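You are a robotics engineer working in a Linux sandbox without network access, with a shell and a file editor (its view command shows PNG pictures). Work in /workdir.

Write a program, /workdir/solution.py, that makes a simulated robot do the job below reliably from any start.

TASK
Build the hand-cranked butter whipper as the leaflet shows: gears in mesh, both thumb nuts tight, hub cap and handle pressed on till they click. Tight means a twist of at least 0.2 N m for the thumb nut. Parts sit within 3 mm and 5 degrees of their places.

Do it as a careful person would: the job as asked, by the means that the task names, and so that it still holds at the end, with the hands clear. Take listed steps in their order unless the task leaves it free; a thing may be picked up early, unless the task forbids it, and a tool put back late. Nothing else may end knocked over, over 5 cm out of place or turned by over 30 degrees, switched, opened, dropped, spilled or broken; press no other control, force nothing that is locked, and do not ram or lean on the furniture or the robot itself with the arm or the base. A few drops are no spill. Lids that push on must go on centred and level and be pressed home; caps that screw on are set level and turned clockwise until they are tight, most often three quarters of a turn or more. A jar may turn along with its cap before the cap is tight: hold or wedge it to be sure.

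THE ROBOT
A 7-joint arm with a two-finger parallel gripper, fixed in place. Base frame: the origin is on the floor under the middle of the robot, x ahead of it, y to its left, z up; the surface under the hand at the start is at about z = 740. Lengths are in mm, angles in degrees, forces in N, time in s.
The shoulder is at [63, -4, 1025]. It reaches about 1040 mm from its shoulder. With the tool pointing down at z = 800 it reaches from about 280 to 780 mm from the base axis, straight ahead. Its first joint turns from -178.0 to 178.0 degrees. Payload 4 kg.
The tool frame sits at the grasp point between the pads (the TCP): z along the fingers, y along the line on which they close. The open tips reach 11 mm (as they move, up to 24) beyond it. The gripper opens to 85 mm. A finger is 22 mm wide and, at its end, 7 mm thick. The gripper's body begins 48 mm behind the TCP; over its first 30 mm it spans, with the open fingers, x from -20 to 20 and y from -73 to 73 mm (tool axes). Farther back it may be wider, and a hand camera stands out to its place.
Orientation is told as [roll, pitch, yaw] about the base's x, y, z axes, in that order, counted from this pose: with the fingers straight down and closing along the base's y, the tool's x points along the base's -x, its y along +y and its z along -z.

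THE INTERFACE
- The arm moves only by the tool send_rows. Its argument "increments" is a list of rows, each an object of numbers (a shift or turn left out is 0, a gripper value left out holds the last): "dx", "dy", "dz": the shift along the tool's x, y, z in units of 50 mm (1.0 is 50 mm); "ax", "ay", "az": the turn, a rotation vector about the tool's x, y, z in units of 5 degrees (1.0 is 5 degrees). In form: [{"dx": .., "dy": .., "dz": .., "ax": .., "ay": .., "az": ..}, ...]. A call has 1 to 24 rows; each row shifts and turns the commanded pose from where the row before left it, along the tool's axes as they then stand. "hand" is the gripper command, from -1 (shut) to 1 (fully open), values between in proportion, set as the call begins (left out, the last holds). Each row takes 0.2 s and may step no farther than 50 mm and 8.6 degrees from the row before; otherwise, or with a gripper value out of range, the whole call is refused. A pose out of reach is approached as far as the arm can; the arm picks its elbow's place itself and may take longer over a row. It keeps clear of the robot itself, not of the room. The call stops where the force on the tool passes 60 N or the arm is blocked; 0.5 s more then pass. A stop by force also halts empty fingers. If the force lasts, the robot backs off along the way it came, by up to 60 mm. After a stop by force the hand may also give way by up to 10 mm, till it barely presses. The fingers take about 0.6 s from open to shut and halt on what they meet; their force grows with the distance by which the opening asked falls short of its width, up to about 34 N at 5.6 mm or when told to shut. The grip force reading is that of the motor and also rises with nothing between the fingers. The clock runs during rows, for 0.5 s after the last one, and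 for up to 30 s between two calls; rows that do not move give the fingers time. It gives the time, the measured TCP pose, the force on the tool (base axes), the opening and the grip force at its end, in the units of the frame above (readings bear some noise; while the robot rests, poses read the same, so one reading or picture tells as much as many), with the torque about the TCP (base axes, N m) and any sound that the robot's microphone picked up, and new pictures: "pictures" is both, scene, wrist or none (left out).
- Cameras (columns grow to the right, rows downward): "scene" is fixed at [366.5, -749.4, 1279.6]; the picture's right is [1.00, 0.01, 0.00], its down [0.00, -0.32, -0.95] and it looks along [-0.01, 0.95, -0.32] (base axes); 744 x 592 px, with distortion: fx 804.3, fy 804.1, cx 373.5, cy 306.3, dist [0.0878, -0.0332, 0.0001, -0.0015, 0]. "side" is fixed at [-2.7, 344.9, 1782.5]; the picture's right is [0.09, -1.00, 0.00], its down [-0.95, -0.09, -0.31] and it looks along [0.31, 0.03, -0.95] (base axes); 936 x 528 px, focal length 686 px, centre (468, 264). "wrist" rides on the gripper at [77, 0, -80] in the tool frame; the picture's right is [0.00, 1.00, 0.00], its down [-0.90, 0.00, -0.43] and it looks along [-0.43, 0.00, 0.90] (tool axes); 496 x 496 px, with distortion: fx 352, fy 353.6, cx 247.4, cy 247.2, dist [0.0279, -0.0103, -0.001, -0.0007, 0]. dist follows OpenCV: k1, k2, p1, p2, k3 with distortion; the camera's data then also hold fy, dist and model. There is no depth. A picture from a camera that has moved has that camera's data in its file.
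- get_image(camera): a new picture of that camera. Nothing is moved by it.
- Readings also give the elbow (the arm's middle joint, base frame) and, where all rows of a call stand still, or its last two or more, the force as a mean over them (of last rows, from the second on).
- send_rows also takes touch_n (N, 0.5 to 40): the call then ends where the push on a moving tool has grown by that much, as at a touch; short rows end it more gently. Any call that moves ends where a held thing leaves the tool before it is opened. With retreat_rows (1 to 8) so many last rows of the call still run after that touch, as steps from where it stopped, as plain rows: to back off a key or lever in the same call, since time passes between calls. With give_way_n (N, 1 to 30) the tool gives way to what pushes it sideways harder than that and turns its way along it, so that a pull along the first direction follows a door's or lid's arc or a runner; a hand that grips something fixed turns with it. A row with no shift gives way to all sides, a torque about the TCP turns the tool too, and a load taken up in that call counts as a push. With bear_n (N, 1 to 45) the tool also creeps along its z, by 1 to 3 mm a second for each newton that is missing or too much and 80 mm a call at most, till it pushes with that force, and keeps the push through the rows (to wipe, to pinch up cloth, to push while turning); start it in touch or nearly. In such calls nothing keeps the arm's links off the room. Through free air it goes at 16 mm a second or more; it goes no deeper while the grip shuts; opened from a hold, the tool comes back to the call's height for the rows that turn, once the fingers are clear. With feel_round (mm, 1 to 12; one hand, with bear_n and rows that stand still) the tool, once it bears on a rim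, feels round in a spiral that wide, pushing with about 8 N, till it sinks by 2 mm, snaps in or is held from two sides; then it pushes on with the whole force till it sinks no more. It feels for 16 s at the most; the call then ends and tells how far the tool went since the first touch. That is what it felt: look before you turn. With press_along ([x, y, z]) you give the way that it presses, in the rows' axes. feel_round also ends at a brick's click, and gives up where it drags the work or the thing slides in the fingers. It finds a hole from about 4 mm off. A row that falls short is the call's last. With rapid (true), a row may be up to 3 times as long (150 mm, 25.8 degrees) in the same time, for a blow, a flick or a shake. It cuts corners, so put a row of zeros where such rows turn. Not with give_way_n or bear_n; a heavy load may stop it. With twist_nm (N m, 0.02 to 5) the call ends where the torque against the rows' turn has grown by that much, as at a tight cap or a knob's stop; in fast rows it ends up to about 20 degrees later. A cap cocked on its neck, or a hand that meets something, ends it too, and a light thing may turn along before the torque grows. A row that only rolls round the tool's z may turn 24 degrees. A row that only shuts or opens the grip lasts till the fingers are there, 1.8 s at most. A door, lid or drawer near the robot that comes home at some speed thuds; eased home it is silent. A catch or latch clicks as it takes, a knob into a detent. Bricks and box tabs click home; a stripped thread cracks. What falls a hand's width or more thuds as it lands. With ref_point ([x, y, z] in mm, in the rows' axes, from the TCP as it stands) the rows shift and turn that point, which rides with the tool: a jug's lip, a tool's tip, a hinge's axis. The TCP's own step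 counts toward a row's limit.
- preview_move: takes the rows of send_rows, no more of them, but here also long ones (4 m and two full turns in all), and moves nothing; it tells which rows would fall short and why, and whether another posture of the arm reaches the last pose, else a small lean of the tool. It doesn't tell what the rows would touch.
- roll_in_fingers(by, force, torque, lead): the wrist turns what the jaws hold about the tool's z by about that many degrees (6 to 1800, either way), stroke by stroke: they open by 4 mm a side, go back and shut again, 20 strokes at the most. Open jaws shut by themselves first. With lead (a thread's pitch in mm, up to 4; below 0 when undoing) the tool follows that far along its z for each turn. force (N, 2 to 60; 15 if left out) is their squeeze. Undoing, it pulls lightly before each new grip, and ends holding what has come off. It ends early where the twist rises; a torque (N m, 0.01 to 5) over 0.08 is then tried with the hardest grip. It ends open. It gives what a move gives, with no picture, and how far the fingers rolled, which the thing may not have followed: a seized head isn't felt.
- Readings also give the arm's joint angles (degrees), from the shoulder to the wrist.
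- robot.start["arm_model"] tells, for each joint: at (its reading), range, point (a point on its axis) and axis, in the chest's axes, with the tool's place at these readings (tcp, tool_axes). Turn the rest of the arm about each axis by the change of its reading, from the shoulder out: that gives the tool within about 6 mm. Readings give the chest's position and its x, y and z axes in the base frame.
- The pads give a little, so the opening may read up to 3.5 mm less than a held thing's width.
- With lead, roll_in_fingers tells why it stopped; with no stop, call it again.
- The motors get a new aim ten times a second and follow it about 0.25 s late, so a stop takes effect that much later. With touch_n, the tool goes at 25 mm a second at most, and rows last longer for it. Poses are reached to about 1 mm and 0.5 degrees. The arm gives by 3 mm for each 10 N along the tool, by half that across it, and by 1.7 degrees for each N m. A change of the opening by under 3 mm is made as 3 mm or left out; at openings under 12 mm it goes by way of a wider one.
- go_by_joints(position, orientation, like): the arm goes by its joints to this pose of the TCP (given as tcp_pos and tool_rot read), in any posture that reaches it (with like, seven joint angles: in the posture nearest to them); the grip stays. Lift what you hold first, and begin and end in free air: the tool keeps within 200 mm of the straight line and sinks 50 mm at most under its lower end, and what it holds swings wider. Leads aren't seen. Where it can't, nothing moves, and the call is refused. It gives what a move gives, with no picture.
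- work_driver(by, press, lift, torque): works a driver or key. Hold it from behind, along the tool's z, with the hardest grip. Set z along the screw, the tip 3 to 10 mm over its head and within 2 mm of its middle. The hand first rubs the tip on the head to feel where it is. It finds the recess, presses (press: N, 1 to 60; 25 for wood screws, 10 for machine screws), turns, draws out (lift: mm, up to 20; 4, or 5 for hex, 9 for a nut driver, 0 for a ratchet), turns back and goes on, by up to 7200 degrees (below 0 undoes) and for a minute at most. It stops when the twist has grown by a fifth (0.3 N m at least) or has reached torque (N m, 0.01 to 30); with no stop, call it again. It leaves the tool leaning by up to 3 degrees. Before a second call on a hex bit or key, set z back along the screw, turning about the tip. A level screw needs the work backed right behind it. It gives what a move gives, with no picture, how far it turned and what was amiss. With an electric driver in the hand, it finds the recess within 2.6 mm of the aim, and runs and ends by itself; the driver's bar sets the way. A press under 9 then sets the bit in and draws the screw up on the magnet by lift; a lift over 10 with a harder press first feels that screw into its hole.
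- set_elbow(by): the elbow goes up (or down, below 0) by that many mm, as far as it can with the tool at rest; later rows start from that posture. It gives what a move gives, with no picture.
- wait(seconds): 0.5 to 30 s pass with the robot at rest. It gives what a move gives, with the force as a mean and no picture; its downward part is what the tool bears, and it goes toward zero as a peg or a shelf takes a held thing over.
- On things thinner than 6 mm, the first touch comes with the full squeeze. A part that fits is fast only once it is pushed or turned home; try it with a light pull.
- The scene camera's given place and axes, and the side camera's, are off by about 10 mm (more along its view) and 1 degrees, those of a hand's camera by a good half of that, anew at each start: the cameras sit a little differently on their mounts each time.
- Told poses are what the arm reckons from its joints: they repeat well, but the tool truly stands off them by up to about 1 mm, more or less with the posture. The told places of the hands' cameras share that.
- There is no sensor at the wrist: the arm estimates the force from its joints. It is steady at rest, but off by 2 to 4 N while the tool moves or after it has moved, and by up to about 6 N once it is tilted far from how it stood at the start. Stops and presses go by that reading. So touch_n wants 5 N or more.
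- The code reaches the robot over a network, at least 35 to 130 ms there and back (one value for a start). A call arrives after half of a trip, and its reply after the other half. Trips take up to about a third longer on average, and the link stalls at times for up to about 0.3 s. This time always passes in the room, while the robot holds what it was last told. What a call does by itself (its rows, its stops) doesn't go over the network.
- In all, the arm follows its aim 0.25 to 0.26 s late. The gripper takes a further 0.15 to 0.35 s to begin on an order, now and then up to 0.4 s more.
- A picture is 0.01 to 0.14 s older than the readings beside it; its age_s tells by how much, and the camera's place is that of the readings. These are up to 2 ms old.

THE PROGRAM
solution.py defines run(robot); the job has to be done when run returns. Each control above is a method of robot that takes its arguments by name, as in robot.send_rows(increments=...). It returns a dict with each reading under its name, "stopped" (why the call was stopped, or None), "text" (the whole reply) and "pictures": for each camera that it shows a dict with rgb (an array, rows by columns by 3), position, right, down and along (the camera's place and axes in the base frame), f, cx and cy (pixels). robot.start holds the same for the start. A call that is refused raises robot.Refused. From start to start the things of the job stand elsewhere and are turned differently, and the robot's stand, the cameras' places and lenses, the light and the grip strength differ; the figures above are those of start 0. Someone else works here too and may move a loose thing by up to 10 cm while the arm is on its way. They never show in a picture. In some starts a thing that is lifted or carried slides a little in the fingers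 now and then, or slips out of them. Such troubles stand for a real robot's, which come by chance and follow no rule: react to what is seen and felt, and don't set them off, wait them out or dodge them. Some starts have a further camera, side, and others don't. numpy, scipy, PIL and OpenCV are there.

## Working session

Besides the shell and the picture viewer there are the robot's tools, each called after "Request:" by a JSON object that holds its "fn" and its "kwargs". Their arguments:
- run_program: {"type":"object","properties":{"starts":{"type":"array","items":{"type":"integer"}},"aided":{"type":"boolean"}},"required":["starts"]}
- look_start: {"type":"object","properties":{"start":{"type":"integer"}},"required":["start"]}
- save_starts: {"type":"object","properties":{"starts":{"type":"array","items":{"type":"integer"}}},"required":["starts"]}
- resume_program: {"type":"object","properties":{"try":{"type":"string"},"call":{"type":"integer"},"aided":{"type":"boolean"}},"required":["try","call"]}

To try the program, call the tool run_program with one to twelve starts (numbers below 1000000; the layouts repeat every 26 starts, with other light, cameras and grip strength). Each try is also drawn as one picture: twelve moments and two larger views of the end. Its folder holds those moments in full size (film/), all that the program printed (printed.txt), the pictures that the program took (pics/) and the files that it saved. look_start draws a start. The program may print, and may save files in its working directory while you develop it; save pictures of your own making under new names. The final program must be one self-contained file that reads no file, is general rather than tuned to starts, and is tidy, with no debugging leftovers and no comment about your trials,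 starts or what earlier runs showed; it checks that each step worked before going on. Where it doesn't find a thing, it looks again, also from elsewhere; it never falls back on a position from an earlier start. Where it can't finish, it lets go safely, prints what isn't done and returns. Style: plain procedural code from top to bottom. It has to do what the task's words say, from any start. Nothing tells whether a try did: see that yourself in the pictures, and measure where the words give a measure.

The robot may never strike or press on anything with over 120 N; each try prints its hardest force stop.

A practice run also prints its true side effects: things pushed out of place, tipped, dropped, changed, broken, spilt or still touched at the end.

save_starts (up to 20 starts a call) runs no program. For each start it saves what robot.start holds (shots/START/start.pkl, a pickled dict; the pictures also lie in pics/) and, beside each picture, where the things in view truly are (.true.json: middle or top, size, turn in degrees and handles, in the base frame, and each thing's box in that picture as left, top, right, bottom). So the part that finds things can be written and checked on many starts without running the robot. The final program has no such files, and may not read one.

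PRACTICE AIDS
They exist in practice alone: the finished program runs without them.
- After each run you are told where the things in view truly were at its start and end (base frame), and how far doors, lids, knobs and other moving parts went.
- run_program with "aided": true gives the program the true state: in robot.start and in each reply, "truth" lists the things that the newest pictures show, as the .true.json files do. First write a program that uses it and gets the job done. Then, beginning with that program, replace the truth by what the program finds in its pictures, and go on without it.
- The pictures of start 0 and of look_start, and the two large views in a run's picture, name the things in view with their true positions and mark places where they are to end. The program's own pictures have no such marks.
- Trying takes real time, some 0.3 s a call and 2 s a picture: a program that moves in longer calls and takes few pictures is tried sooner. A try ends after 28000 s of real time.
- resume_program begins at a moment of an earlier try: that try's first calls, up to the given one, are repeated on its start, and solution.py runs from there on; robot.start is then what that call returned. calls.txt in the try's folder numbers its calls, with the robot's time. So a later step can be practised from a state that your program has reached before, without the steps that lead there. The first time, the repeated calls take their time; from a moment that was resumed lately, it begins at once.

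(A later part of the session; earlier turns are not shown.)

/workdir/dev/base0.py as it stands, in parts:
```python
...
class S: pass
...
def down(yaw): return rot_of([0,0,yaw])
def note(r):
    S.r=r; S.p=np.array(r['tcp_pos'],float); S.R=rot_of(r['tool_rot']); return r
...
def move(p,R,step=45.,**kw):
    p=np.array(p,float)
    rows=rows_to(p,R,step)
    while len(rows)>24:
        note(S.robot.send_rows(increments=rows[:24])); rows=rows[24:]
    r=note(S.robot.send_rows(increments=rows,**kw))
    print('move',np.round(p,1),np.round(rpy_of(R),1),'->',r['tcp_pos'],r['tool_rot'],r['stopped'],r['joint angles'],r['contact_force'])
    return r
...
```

View /workdir/tmp/c.png

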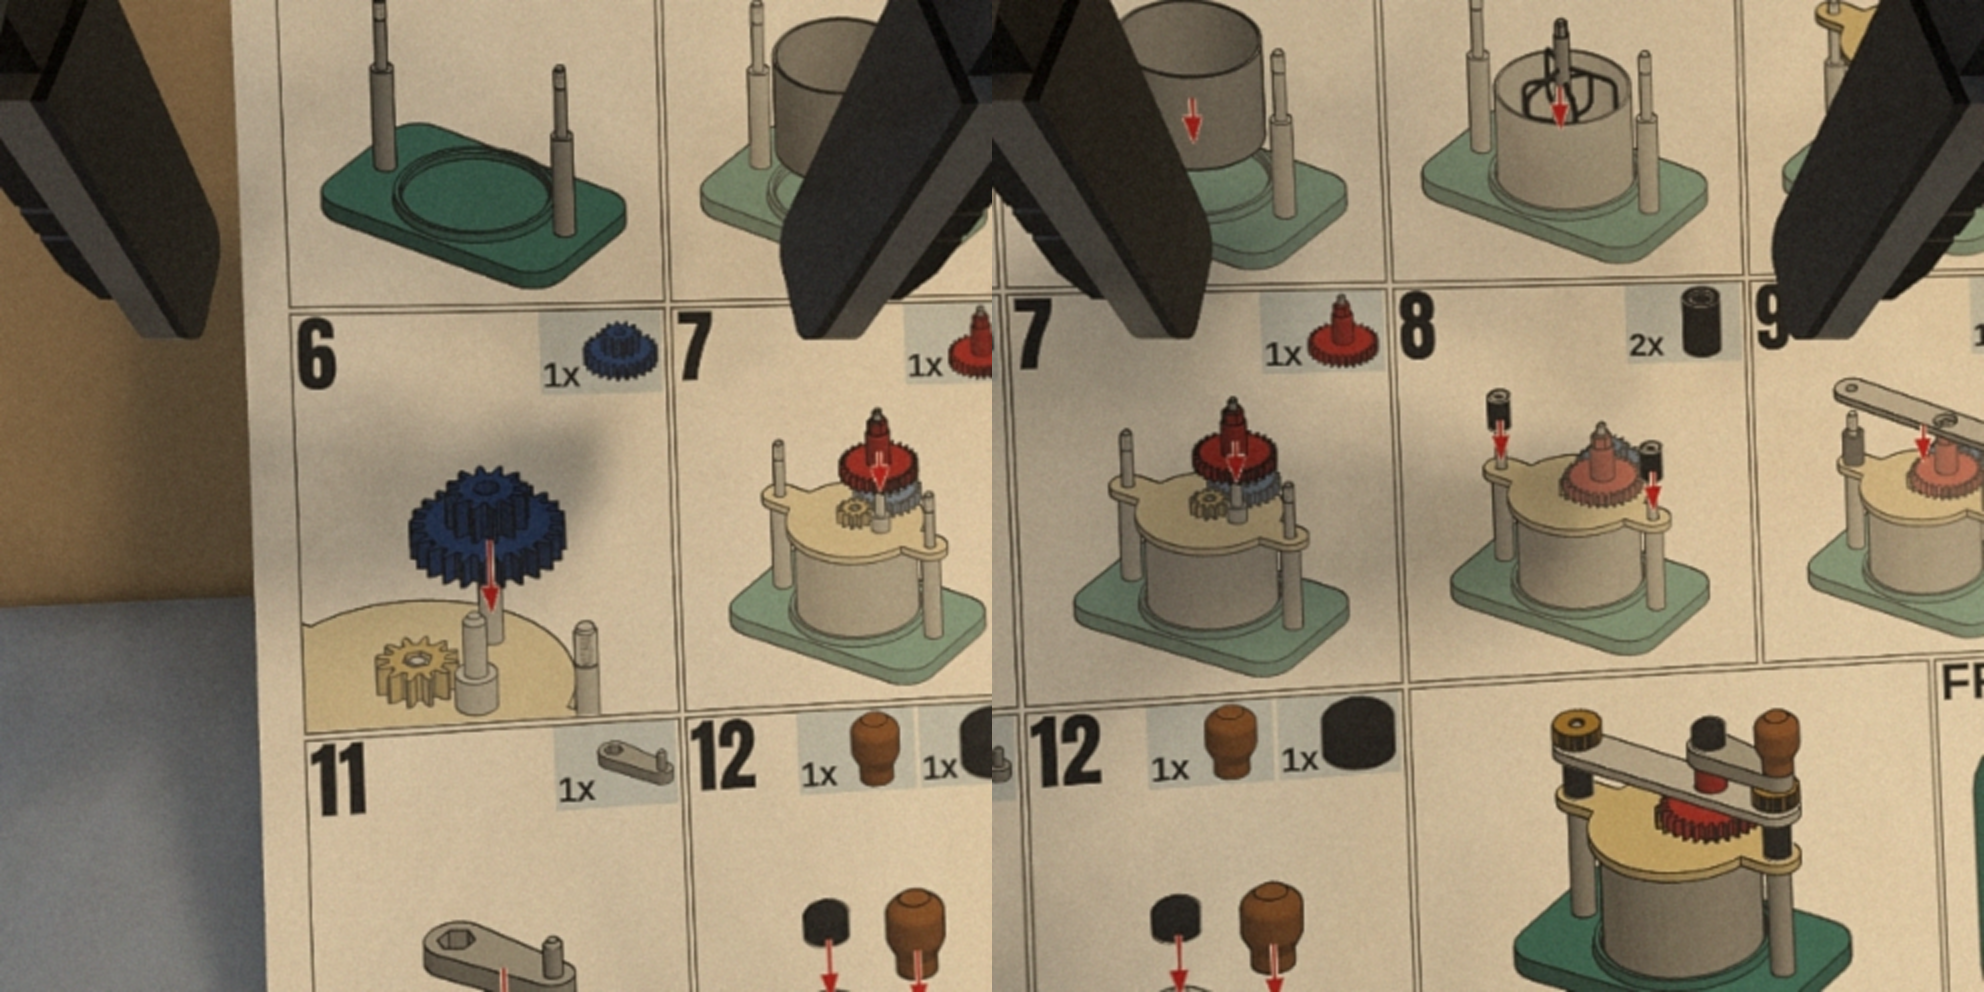

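View /workdir/tmp/d.png

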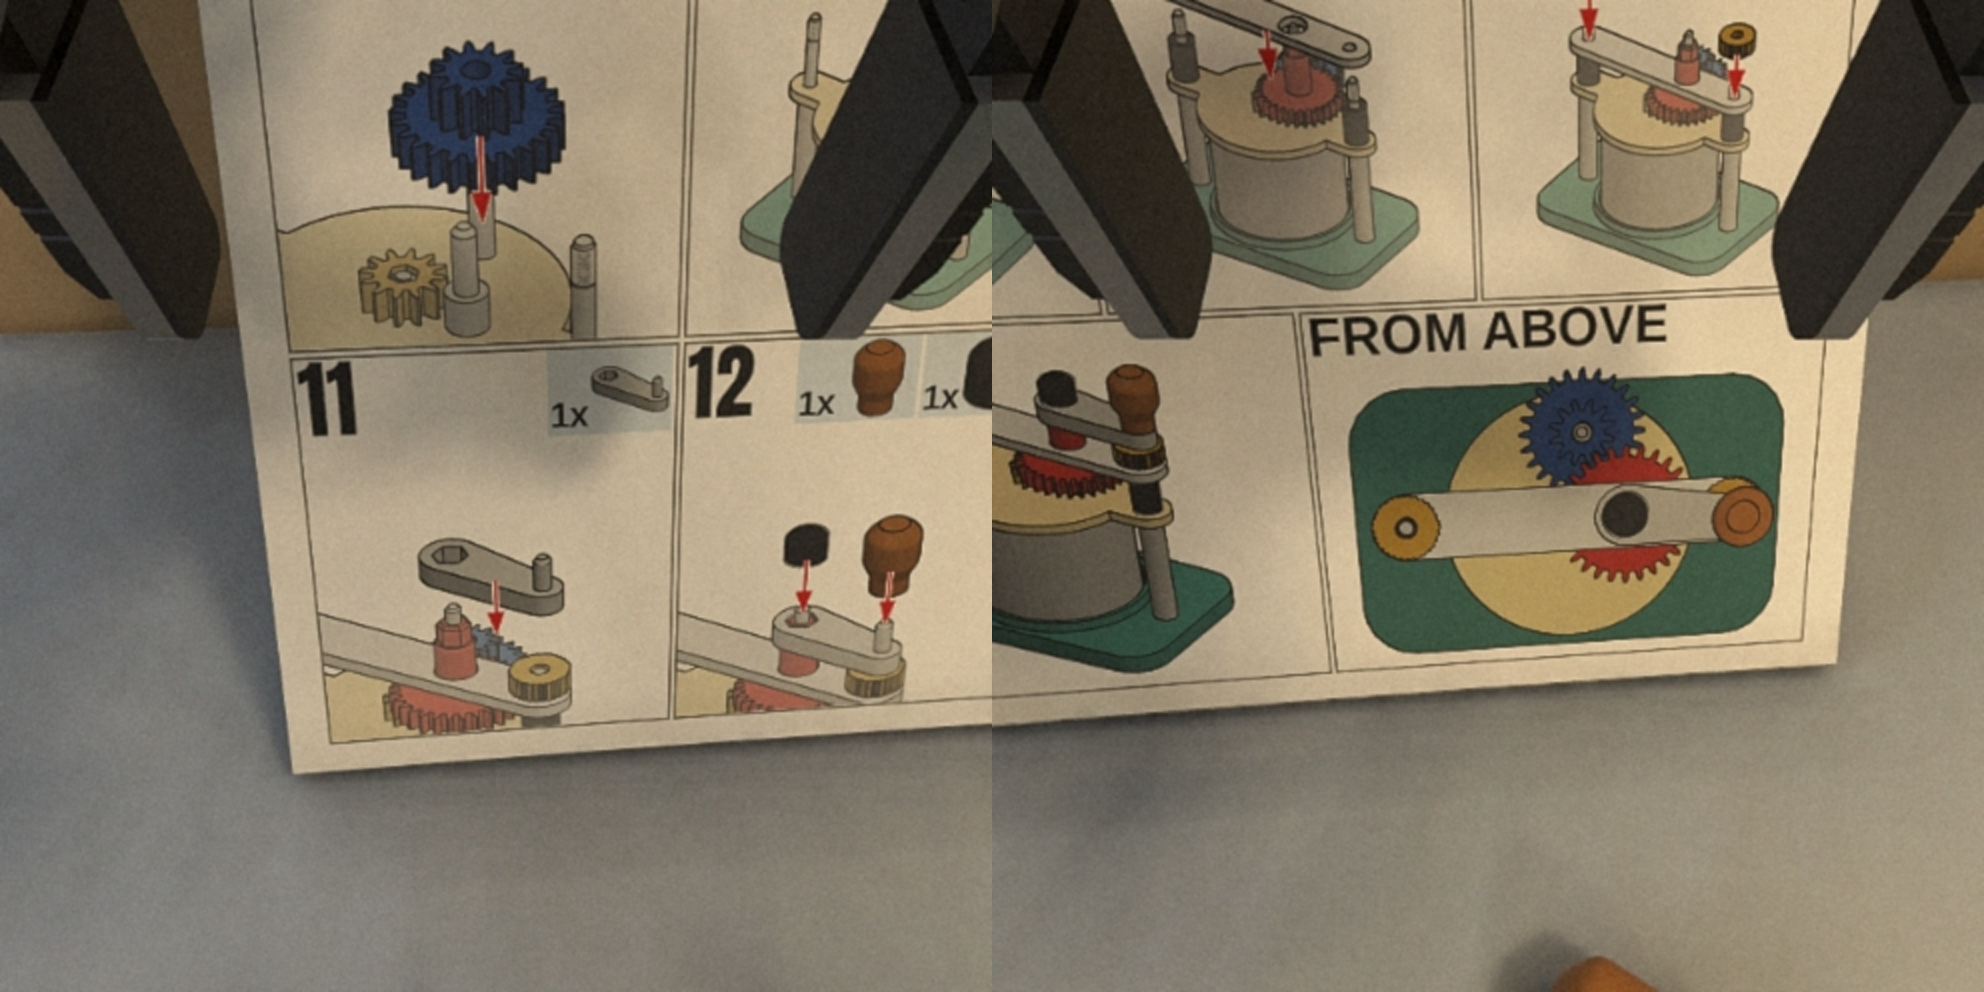

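View /workdir/tmp/b.png

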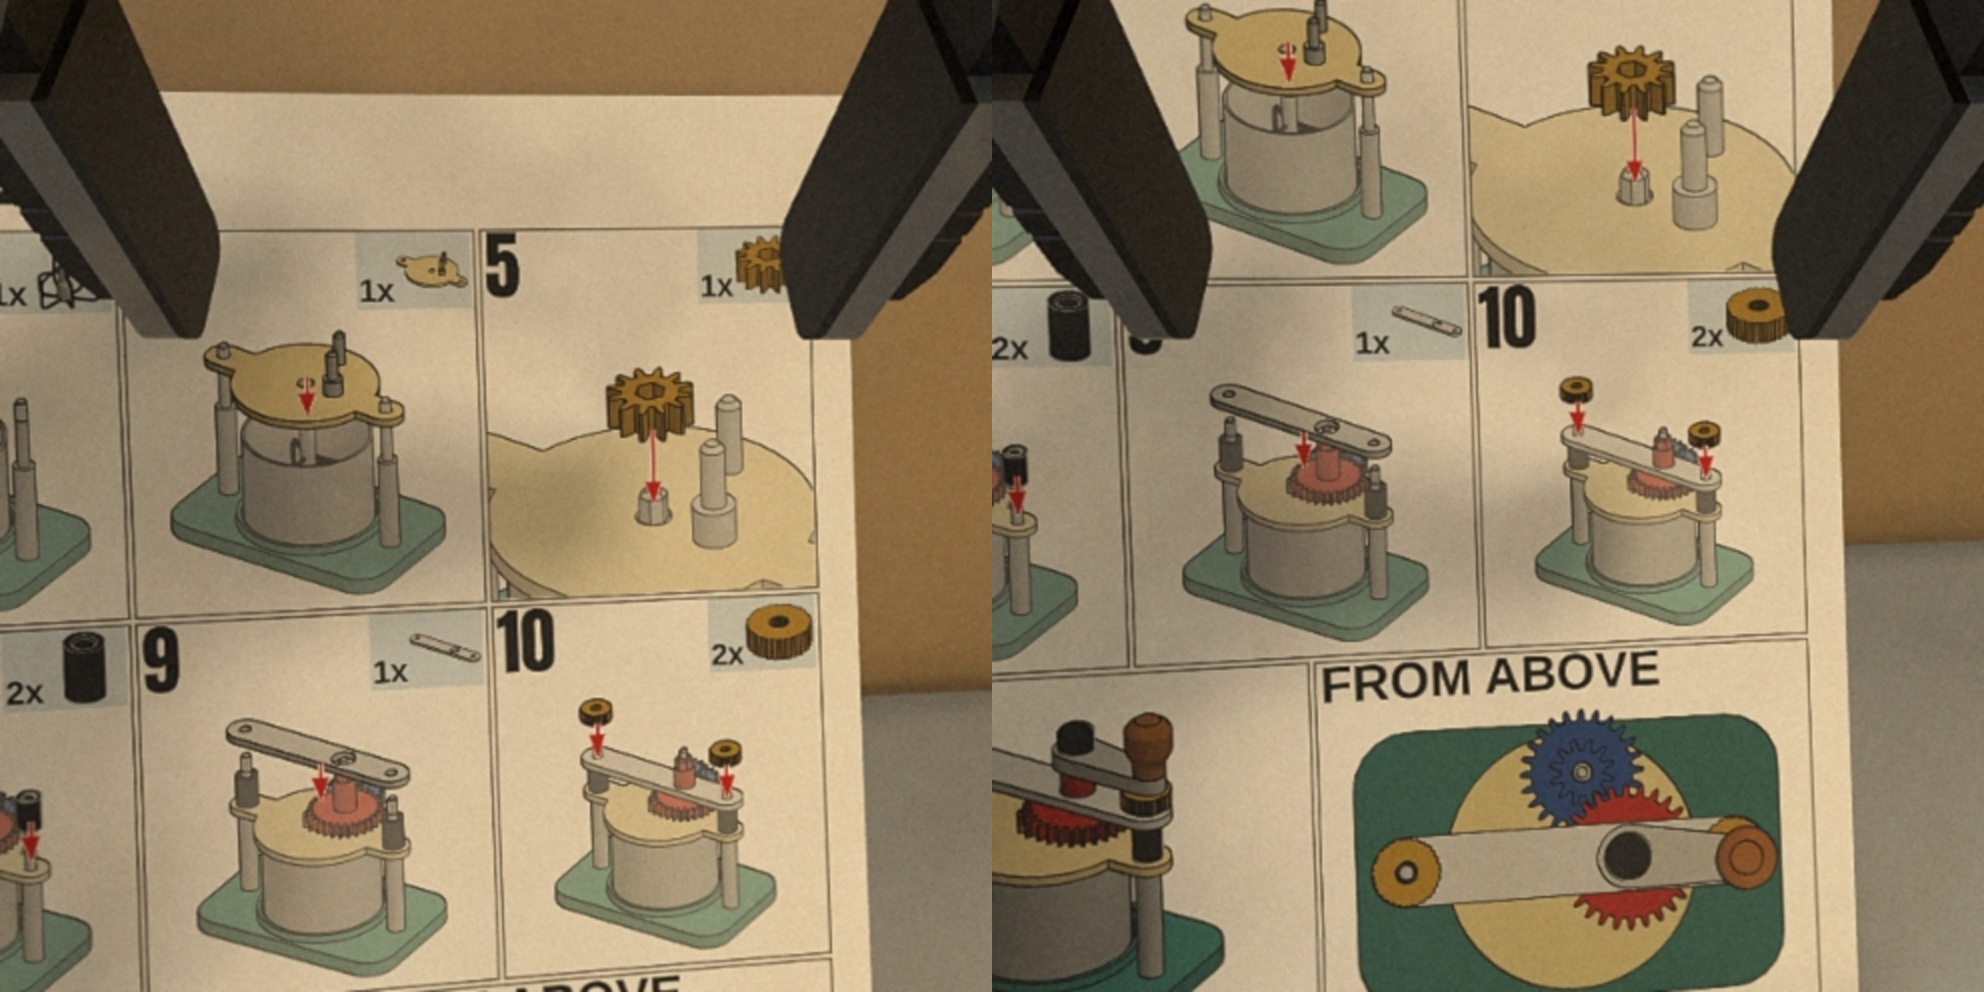

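```bash
cd /workdir; cat dev/base0.py > solution.py; cat >> solution.py <<'E'
def show(tag,r):
    note(r); print(tag,r['clock'],r['tcp_pos'],r['tool_rot'],r['stopped'],r['contact_force'],r['ft_torque'],r['finger_gap'],r['grasp_force'],r['joint angles'])
def run(robot):
    S.robot=robot; note(robot.start)
    print([a for a in dir(robot) if not a.startswith('_')])
    r=move([400,300,950],down(-90)); 
    show('wait',robot.wait(seconds=0.5)); show('wait',robot.wait(seconds=1)); 
    show('zero',robot.send_rows(increments=[{}]))
    show('zero',robot.send_rows(increments=[{},{},{}]))
    for k in range(3): move([400,300,950],down(-90))
    for k in range(5): show('dx.3',robot.send_rows(increments=[{'dx':0.3/50}]))
    for k in range(5): show('dx-.3',robot.send_rows(increments=[{'dx':-0.3/50}]))
    for k in range(3): show('dy1',robot.send_rows(increments=[{'dy':1/50}]))
    for k in range(3): show('dy-1',robot.send_rows(increments=[{'dy':-1/50}]))
    for k in range(3): show('dz1',robot.send_rows(increments=[{'dz':1/50}]))
    for k in range(3): show('az.5',robot.send_rows(increments=[{'az':0.1}]))
    for k in range(3): show('ax.3',robot.send_rows(increments=[{'ax':0.06}]))
    for k in range(2):
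        show('dz20',robot.send_rows(increments=[{'dz':0.4}]))
        show('dz-20',robot.send_rows(increments=[{'dz':-0.4}]))
    for k in range(2):
        show('dz20s',robot.send_rows(increments=[{'dz':0.1}]*4+[{},{}]))
        show('dz-20s',robot.send_rows(increments=[{'dz':-0.1}]*4+[{},{}]))
    p=robot.preview_move(increments=[{'dx':10.}]); print(p)
    p=robot.preview_move(increments=[{'dx':1.}]); print(p)
    for h in (1,0.5,0,-0.5,-0.75,-1):
        show('hand%s'%h,robot.send_rows(increments=[{}],hand=h,pictures='both'))
    print(robot.get_image(camera='side').keys())
    show('hand',robot.send_rows(increments=[{}],hand=1))
    r=move([400,0,950],down(-180),pictures='scene')
    r=move([400,-200,1050],down(-180),pictures='scene')
    r=move([400,-200,1050],down(-90),pictures='scene')
E
```

```text
(no output)
```

Request:
{"fn": "run_program", "kwargs": {"starts": [0]}}

```text
start 0: the program ran to its end; ended at 58 s after 54 calls; force stops 0; side effects: none; picture: runs/005_start0/film.png
truly, at the start (base frame, mm): whipper base middle [305.0, 546.0, 807.0], turned -129.0 degrees; whipper bowl middle [53.0, 608.0, 775.0], turned 44.0 degrees; geared lid middle [148.0, 766.0, 772.0], turned 36.0 degrees; bridge bar middle [603.0, 305.0, 755.0], turned 43.0 degrees; wire beater middle [233.0, 653.0, 780.0], turned 28.0 degrees; brass pinion middle [408.0, 498.0, 745.0], turned -136.0 degrees; blue double gear middle [287.0, 360.0, 751.0], turned 127.0 degrees; red crank gear middle [383.0, 277.0, 767.0], turned -106.0 degrees; crank arm middle [273.0, 722.0, 753.0], turned -48.0 degrees; black spacer sleeve middle [472.0, 201.0, 753.0], turned 69.0 degrees; black spacer sleeve middle [475.0, 267.0, 753.0], turned 85.0 degrees; thumb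 nut middle [424.0, 217.0, 746.0], turned 47.0 degrees; thumb nut middle [479.0, 398.0, 746.0], turned 141.0 degrees; black hub cap middle [517.0, 360.0, 746.0], turned 102.0 degrees; wooden crank handle middle [504.0, 481.0, 753.0], turned 101.0 degrees; bar rest middle [603.0, 305.0, 746.0], turned -47.0 degrees
truly, at the end (base frame, mm): whipper base middle [305.0, 546.0, 807.0], turned -129.0 degrees; whipper bowl middle [53.0, 608.0, 775.0], turned 44.0 degrees; geared lid middle [148.0, 766.0, 772.0], turned 36.0 degrees; bridge bar middle [603.0, 305.0, 755.0], turned 43.0 degrees; wire beater middle [233.0, 653.0, 780.0], turned 28.0 degrees; brass pinion middle [408.0, 498.0, 745.0], turned -136.0 degrees; blue double gear middle [287.0, 360.0, 751.0], turned 127.0 degrees; red crank gear middle [383.0, 277.0, 767.0], turned -106.0 degrees; crank arm middle [273.0, 722.0, 753.0], turned -48.0 degrees; black spacer sleeve middle [472.0, 201.0, 753.0], turned 69.0 degrees; black spacer sleeve middle [475.0, 267.0, 753.0], turned 85.0 degrees; thumb nut middle [424.0, 217.0, 746.0], turned 47.0 degrees; thumb nut middle [479.0, 398.0, 746.0], turned 141.0 degrees; black hub cap middle [517.0, 360.0, 746.0], turned 102.0 degrees; wooden crank handle middle [504.0, 481.0, 753.0], turned 101.0 degrees
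 -7.2, 59.8, 54.0]
dz-20s 37.6 [399.6, 299.7, 946.8] [-0.9, -0.3, -91.4] None [-0.2, -0.8, 0.2] [0.06, 0.0, -0.05] 85.2 0.0 [49.9, 25.5, 13.0, 93.1, -6.6, 63.0, 53.5]
dz20s 39.5 [399.9, 299.8, 926.6] [-1.0, -0.3, -91.4] None [-0.2, -0.8, 0.3] [0.19, -0.16, -0.09] 85.2 0.1 [49.5, 26.9, 12.5, 95.0, -6.9, 59.8, 53.8]
dz-20s 41.3 [400.0, 299.8, 946.9] [-0.9, -0.3, -91.4] None [-0.2, 0.0, -0.2] [0.06, -0.15, -0.11] 85.2 0.1 [49.5, 25.5, 12.5, 93.1, -6.4, 63.0, 53.4]
{'stopped': None, 'text': 'would fall short: row 1 (row 1: joint 4 at its end (1 is at the shoulder); short by 196.0 mm and 0.0 degrees; no clear posture reaches the last pose from here)', 'would fall short': 'row 1 (row 1: joint 4 at its end (1 is at the shoulder); short by 196.0 mm and 0.0 degrees; no clear posture reaches the last pose from here)', 'pictures': {}}
{'stopped': None, 'text': 'every row is in reach', 'every row is in reach': '', 'pictures': {}}
hand1 42.4 [400.0, 299.8, 946.9] [-0.9, -0.3, -91.4] None [-0.2, 0.0, -0.1] [0.07, -0.13, -0.12] 85.2 0.1 [49.5, 25.5, 12.5, 93.1, -6.4, 63.0, 53.4]
hand0.5 43.6 [400.0, 299.8, 946.9] [-0.9, -0.3, -91.4] None [-0.1, 0.0, -0.2] [0.05, -0.13, -0.11] 64.3 0.0 [49.5, 25.5, 12.5, 93.1, -6.4, 63.0, 53.4]
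hand0 44.9 [400.0, 299.7, 946.9] [-0.9, -0.3, -91.4] None [-0.2, 0.0, -0.1] [0.06, -0.13, -0.1] 42.5 0.1 [49.5, 25.5, 12.5, 93.1, -6.4, 63.0, 53.4]
hand-0.5 46.2 [400.0, 299.7, 946.9] [-0.9, -0.3, -91.5] None [-0.2, 0.0, -0.2] [0.06, -0.13, -0.11] 21.1 0.0 [49.5, 25.5, 12.5, 93.1, -6.4, 63.0, 53.4]
hand-0.75 47.4 [400.0, 299.7, 946.9] [-0.9, -0.3, -91.4] None [-0.2, 0.0, -0.2] [0.07, -0.13, -0.12] 10.3 0.0 [49.5, 25.5, 12.5, 93.1, -6.4, 63.0, 53.4]
hand-1 48.7 [400.0, 299.7, 946.9] [-0.9, -0.3, -91.5] None [-0.2, 0.0, -0.1] [0.06, -0.13, -0.11] 0.0 25.4 [49.5, 25.5, 12.5, 93.1, -6.4, 63.0, 53.4]
dict_keys(['stopped', 'text', 'taken', 'pictures'])
hand 50.4 [400.0, 299.7, 946.9] [-0.9, -0.3, -91.5] None [-0.2, 0.0, -0.1] [0.06, -0.13, -0.12] 85.2 0.0 [49.5, 25.5, 12.5, 93.1, -6.4, 63.0, 53.4]
move [400.   0. 950.] [   0.    0. -180.] -> [399.9, -0.2, 949.5] [-0.3, 0.0, -179.9] None [32.0, 12.4, 39.0, 114.5, -9.8, 56.2, 11.9] [-0.9, 1.5, -0.2]
move [ 400. -200. 1050.] [   0.    0. -180.] -> [400.4, -199.2, 1051.1] [0.1, 0.3, 179.9] None [6.8, 14.6, 48.2, 93.1, -11.2, 77.0, 42.9] [-0.8, 0.8, 1.4]
move [ 400. -200. 1050.] [  0.   0. -90.] -> [400.7, -200.2, 1050.2] [-0.1, -0.3, -89.8] None [-5.4, 13.0, 31.8, 92.5, -6.7, 76.4, 128.2] [-0.3, -1.1, -0.1]
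```

```bash
cd /workdir; d=$(ls -d runs/* | tail -1); ls $d/pics; cat $d/printed.txt | cut -c1-400
```

```text
000_scene.json
000_scene.png
000_side.json
000_side.png
000_wrist.json
000_wrist.png
051_scene.json
051_scene.png
051_wrist.json
051_wrist.png
052_scene.json
052_scene.png
052_wrist.json
052_wrist.png
053_scene.json
053_scene.png
053_wrist.json
053_wrist.png
054_scene.json
054_scene.png
054_wrist.json
054_wrist.png
055_scene.json
055_scene.png
055_wrist.json
055_wrist.png
056_scene.json
056_scene.png
056_wrist.json
056_wrist.png
057_side.json
057_side.png
059_scene.json
059_scene.png
060_scene.json
060_scene.png
061_scene.json
061_scene.png
['Refused', 'start']
move [400. 300. 950.] [  0.   0. -90.] -> [400.0, 300.5, 950.3] [-0.2, 0.0, -89.9] None [50.0, 24.8, 12.8, 93.5, -6.2, 62.5, 54.6] [-0.9, 0.3, -0.5]
wait 4.1 [400.1, 300.5, 950.5] [-0.2, 0.1, -89.7] None [-0.9, 0.3, -0.5] [0.05, -0.15, 0.0] 85.2 0.0 [49.9, 24.8, 12.7, 93.4, -6.2, 62.5, 54.8]
wait 5.8 [400.1, 300.4, 950.4] [-0.2, 0.1, -89.7] None [-0.9, 0.3, -0.5] [0.05, -0.15, -0.01] 85.2 0.0 [49.9, 24.8, 12.7, 93.4, -6.2, 62.5, 54.8]
zero 6.6 [400.1, 300.5, 950.4] [-0.2, 0.1, -89.7] None [-0.9, 0.3, -0.6] [0.05, -0.14, -0.01] 85.2 0.0 [49.9, 24.8, 12.7, 93.4, -6.2, 62.5, 54.8]
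zero 7.8 [400.1, 300.5, 950.4] [-0.2, 0.1, -89.7] None [-0.9, 0.3, -0.5] [0.05, -0.15, -0.02] 85.2 0.1 [49.9, 24.8, 12.7, 93.4, -6.2, 62.5, 54.8]
move [400. 300. 950.] [  0.   0. -90.] -> [399.8, 299.2, 949.5] [0.3, 0.1, -90.2] None [50.3, 24.6, 12.9, 94.1, -5.9, 61.8, 54.1] [0.0, -1.5, 0.6]
move [400. 300. 950.] [  0.   0. -90.] -> [400.1, 300.3, 950.3] [-0.2, 0.1, -90.2] None [50.0, 24.8, 12.8, 93.4, -6.2, 62.5, 54.3] [0.0, -0.4, 1.1]
move [400. 300. 950.] [  0.   0. -90.] -> [399.8, 300.5, 950.1] [0.1, -0.3, -89.9] None [50.4, 24.8, 12.9, 93.5, -5.7, 62.4, 54.1] [-1.0, -1.3, 0.1]
dx.3 11.0 [400.3, 300.2, 950.2] [0.1, -0.2, -89.9] None [-0.8, -1.4, -0.6] [0.2, -0.2, -0.15] 85.2 0.0 [50.3, 24.8, 12.8, 93.5, -5.8, 62.5, 54.2]
dx.3 11.8 [400.3, 300.2, 950.2] [0.1, -0.2, -89.9] None [-0.9, -1.4, -0.6] [0.21, -0.21, -0.14] 85.2 0.0 [50.3, 24.8, 12.8, 93.5, -5.8, 62.5, 54.2]
dx.3 12.7 [400.4, 301.1, 950.2] [0.1, -0.2, -89.9] None [0.0, -0.9, -1.3] [0.21, -0.08, -0.16] 85.2 0.1 [50.3, 24.9, 12.8, 93.3, -5.8, 62.5, 54.1]
dx.3 13.5 [400.5, 301.0, 950.3] [0.1, -0.2, -89.9] None [0.0, -0.8, -1.3] [0.21, -0.07, -0.19] 85.2 0.0 [50.3, 24.9, 12.8, 93.3, -5.8, 62.5, 54.1]
dx.3 14.3 [400.5, 301.0, 950.3] [0.1, -0.2, -89.9] None [0.0, -0.9, -1.3] [0.21, -0.07, -0.18] 85.2 0.1 [50.3, 24.9, 12.8, 93.3, -5.8, 62.5, 54.1]
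dx-.3 15.1 [400.4, 301.0, 950.3] [0.1, -0.2, -89.9] None [-0.1, -1.0, -1.3] [0.22, -0.08, -0.18] 85.2 0.0 [50.3, 24.9, 12.8, 93.3, -5.8, 62.5, 54.1]
dx-.3 15.9 [400.5, 301.0, 950.3] [0.1, -0.2, -89.9] None [0.0, -0.9, -1.3] [0.22, -0.07, -0.17] 85.2 0.1 [50.3, 24.9, 12.8, 93.3, -5.8, 62.5, 54.1]
dx-.3 16.8 [400.5, 301.0, 950.3] [0.1, -0.2, -89.9] None [-0.1, -1.0, -1.4] [0.23, -0.07, -0.18] 85.2 0.0 [50.3, 24.9, 12.8, 93.3, -5.8, 62.5, 54.1]
dx-.3 17.6 [400.5, 300.0, 950.1] [0.1, -0.2, -89.9] None [0.2, -1.6, -1.5] [0.39, 0.01, -0.1] 85.2 0.1 [50.2, 24.8, 12.8, 93.5, -5.8, 62.5, 54.2]
dx-.3 18.4 [400.5, 300.0, 950.1] [0.1, -0.2, -89.9] None [0.2, -1.6, -1.6] [0.39, 0.01, -0.09] 85.2 0.0 [50.2, 24.8, 12.8, 93.5, -5.8, 62.5, 54.2]
dy1 19.2 [400.5, 300.0, 950.1] [0.1, -0.2, -89.9] None [0.2, -1.5, -1.5] [0.4, 0.01, -0.09] 85.2 0.2 [50.2, 24.8, 12.8, 93.5, -5.8, 62.5, 54.2]
dy1 20.0 [401.7, 299.9, 949.3] [0.1, -0.3, -90.0] None [-0.3, -1.0, -0.2] [0.23, -0.08, -0.11] 85.2 0.0 [50.1, 25.1, 12.8, 93.3, -5.8, 62.4, 54.3]
dy1 20.9 [402.9, 300.0, 950.4] [0.1, -0.2, -90.0] None [-1.5, -0.9, 0.6] [0.15, -0.25, -0.03] 85.2 0.0 [50.0, 25.0, 12.8, 93.1, -5.8, 62.6, 54.4]
dy-1 21.7 [401.8, 300.4, 950.4] [0.1, -0.2, -89.9] None [-0.8, -1.0, 1.5] [0.17, -0.17, -0.05] 85.2 0.1 [50.1, 25.0, 12.8, 93.2, -5.8, 62.5, 54.3]
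dy-1 22.5 [400.5, 300.3, 950.0] [0.1, -0.2, -89.9] None [-0.6, -0.5, 1.8] [0.16, -0.11, -0.07] 85.2 0.1 [50.2, 24.9, 12.8, 93.4, -5.7, 62.5, 54.2]
dy-1 23.3 [399.7, 299.9, 950.3] [0.1, -0.2, -89.9] None [-1.2, -0.5, 0.8] [0.08, -0.26, -0.05] 85.2 0.1 [50.3, 24.8, 12.7, 93.5, -5.7, 62.4, 54.1]
dz1 24.1 [399.8, 300.1, 949.3] [0.1, -0.3, -89.9] None [-0.8, -1.0, 1.1] [0.21, -0.2, -0.03] 85.2 0.0 [50.3, 24.9, 12.7, 93.6, -5.7, 62.3, 54.1]
dz1 24.9 [399.7, 300.2, 948.4] [0.1, -0.3, -89.9] None [-0.6, -0.7, 1.2] [0.16, -0.14, -0.06] 85.2 0.1 [50.2, 24.9, 12.7, 93.7, -5.7, 62.1, 54.1]
dz1 25.8 [399.5, 300.1, 947.3] [0.1, -0.3, -89.9] None [0.2, -0.2, 1.6] [0.09, -0.04, -0.03] 85.2 0.1 [50.2, 25.0, 12.7, 93.9, -5.8, 61.9, 54.1]
az.5 26.6 [399.5, 300.2, 947.4] [0.1, -0.2, -90.5] None [-0.6, -0.3, 1.1] [0.06, -0.14, 0.0] 85.2 0.0 [50.3, 25.0, 12.8, 93.9, -5.8, 61.9, 53.6]
az.5 27.4 [399.4, 300.2, 947.3] [0.1, -0.3, -90.9] None [-0.2, -0.6, 1.2] [0.12, -0.07, -0.09] 85.2 0.1 [50.4, 25.0, 12.9, 93.9, -5.9, 61.9, 53.2]
az.5 28.2 [399.4, 300.2, 947.3] [0.1, -0.3, -91.4] None [-0.9, -1.0, 1.1] [0.16, -0.21, -0.07] 85.2 0.1 [50.4, 25.0, 13.0, 93.8, -5.9, 62.0, 52.7]
ax.3 29.0 [399.5, 300.2, 947.3] [0.1, -0.3, -91.4] None [-0.9, -1.0, 1.1] [0.15, -0.22, -0.07] 85.2 0.2 [50.4, 25.0, 13.0, 93.8, -5.9, 62.0, 52.7]
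ax.3 29.8 [399.7, 300.1, 947.2] [-0.4, -0.3, -91.5] None [-0.2, -0.7, 0.8] [0.18, -0.1, -0.09] 85.2 0.0 [50.1, 25.3, 12.9, 93.4, -6.2, 62.5, 53.1]
ax.3 30.6 [399.7, 300.1, 947.3] [-1.0, -0.3, -91.5] None [-0.8, -0.3, 1.7] [0.12, -0.21, -0.13] 85.2 0.0 [49.7, 25.5, 12.7, 93.0, -6.5, 63.1, 53.4]
dz20 31.4 [399.8, 300.4, 926.5] [-1.0, -0.3, -91.5] None [-1.3, -0.9, 1.3] [0.25, -0.24, -0.13] 85.2 0.0 [49.4, 27.0, 12.3, 94.9, -6.9, 59.9, 53.7]
dz-20 32.4 [400.4, 300.1, 947.8] [-0.9, -0.2, -91.4] None [-1.3, -0.9, 0.5] [0.08, -0.3, -0.09] 85.2 0.1 [49.3, 25.4, 12.3, 93.0, -6.3, 63.1, 53.3]
dz20 33.2 [399.6, 300.4, 927.0] [-1.0, -0.3, -91.4] None [-0.8, 0.7, 1.5] [-0.03, -0.01, -0.04] 85.2 0.2 [49.1, 26.9, 11.8, 94.9, -6.6, 59.9, 53.4]
dz-20 34.0 [400.0, 299.5, 946.8] [-0.9, -0.2, -91.4] None [-0.7, -0.8, 0.4] [0.14, -0.19, -0.13] 85.2 0.0 [49.0, 25.4, 11.8, 93.2, -6.1, 62.9, 53.1]
dz20s 35.8 [399.6, 299.8, 926.6] [-1.0, -0.3, -91.4] None [-0.6, -1.0, 0.7] [0.23, -0.08, 0.04] 85.2 0.1 [49.9, 26.9, 13.0, 95.0, -7.2, 59.8, 54.0]
dz-20s 37.6 [399.6, 299.7, 946.8] [-0.9, -0.3, -91.4] None [-0.2, -0.8, 0.2] [0.06, 0.0, -0.05] 85.2 0.0 [49.9, 25.5, 13.0, 93.1, -6.6, 63.0, 53.5]
dz20s 39.5 [399.9, 299.8, 926.6] [-1.0, -0.3, -91.4] None [-0.2, -0.8, 0.3] [0.19, -0.16, -0.09] 85.2 0.1 [49.5, 26.9, 12.5, 95.0, -6.9, 59.8, 53.8]
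dz-20s 41.3 [400.0, 299.8, 946.9] [-0.9, -0.3, -91.4] None [-0.2, 0.0, -0.2] [0.06, -0.15, -0.11] 85.2 0.1 [49.5, 25.5, 12.5, 93.1, -6.4, 63.0, 53.4]
{'stopped': None, 'text': 'would fall short: row 1 (row 1: joint 4 at its end (1 is at the shoulder); short by 196.0 mm and 0.0 degrees; no clear posture reaches the last pose from here)', 'would fall short': 'row 1 (row 1: joint 4 at its end (1 is at the shoulder); short by 196.0 mm and 0.0 degrees; no clear posture reaches the last pose from here)', 'pictures': {}}
{'stopped': None, 'text': 'every row is in reach', 'every row is in reach': '', 'pictures': {}}
hand1 42.4 [400.0, 299.8, 946.9] [-0.9, -0.3, -91.4] None [-0.2, 0.0, -0.1] [0.07, -0.13, -0.12] 85.2 0.1 [49.5, 25.5, 12.5, 93.1, -6.4, 63.0, 53.4]
hand0.5 43.6 [400.0, 299.8, 946.9] [-0.9, -0.3, -91.4] None [-0.1, 0.0, -0.2] [0.05, -0.13, -0.11] 64.3 0.0 [49.5, 25.5, 12.5, 93.1, -6.4, 63.0, 53.4]
hand0 44.9 [400.0, 299.7, 946.9] [-0.9, -0.3, -91.4] None [-0.2, 0.0, -0.1] [0.06, -0.13, -0.1] 42.5 0.1 [49.5, 25.5, 12.5, 93.1, -6.4, 63.0, 53.4]
hand-0.5 46.2 [400.0, 299.7, 946.9] [-0.9, -0.3, -91.5] None [-0.2, 0.0, -0.2] [0.06, -0.13, -0.11] 21.1 0.0 [49.5, 25.5, 12.5, 93.1, -6.4, 63.0, 53.4]
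hand-0.75 47.4 [400.0, 299.7, 946.9] [-0.9, -0.3, -91.4] None [-0.2, 0.0, -0.2] [0.07, -0.13, -0.12] 10.3 0.0 [49.5, 25.5, 12.5, 93.1, -6.4, 63.0, 53.4]
hand-1 48.7 [400.0, 299.7, 946.9] [-0.9, -0.3, -91.5] None [-0.2, 0.0, -0.1] [0.06, -0.13, -0.11] 0.0 25.4 [49.5, 25.5, 12.5, 93.1, -6.4, 63.0, 53.4]
dict_keys(['stopped', 'text', 'taken', 'pictures'])
hand 50.4 [400.0, 299.7, 946.9] [-0.9, -0.3, -91.5] None [-0.2, 0.0, -0.1] [0.06, -0.13, -0.12] 85.2 0.0 [49.5, 25.5, 12.5, 93.1, -6.4, 63.0, 53.4]
move [400.   0. 950.] [   0.    0. -180.] -> [399.9, -0.2, 949.5] [-0.3, 0.0, -179.9] None [32.0, 12.4, 39.0, 114.5, -9.8, 56.2, 11.9] [-0.9, 1.5, -0.2]
move [ 400. -200. 1050.] [   0.    0. -180.] -> [400.4, -199.2, 1051.1] [0.1, 0.3, 179.9] None [6.8, 14.6, 48.2, 93.1, -11.2, 77.0, 42.9] [-0.8, 0.8, 1.4]
move [ 400. -200. 1050.] [  0.   0. -90.] -> [400.7, -200.2, 1050.2] [-0.1, -0.3, -89.8] None [-5.4, 13.0, 31.8, 92.5, -6.7, 76.4, 128.2] [-0.3, -1.1, -0.1]
```

```bash
cd /workdir; python3 -c "
import cv2,glob,numpy as np,json
d='runs/005_start0/pics/'
def crop(n,p,h=150,s=2.2):
    c=json.load(open(d+n+'.json')); im=cv2.imread(d+n+'.png')
    q=np.array(p)-c['position']; u=c['cx']+c['f']*(q@c['right'])/(q@c['along']); v=c['cy']+c['f']*(q@c['down'])/(q@c['along'])
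    print(n,u,v,q@c['along']/c['f'])
    M=np.array([[s,0,330-s*u],[0,s,330-s*v]]); return cv2.warpAffine(im,M,(660,660),flags=cv2.INTER_CUBIC)
a=np.hstack([crop('051_scene',[400,300,1030],s=3),crop('059_scene',[400,0,1030]),crop('061_scene',[400,-200,1130],s=1.6)])
b=np.hstack([cv2.resize(cv2.imread(d+'%03d_wrist.png'%i),(660,660)) for i in (51,54,56)])
cv2.imwrite('tmp/a.jpg',np.vstack([a,b]))
"
```

```text
051_scene 402.7480024297756 234.2526402682248 1.3355380455054087
059_scene 411.66540977157615 305.2489082401076 0.9818267437523314
061_scene 425.03330050286536 260.4417735350542 0.7065687554395126
```

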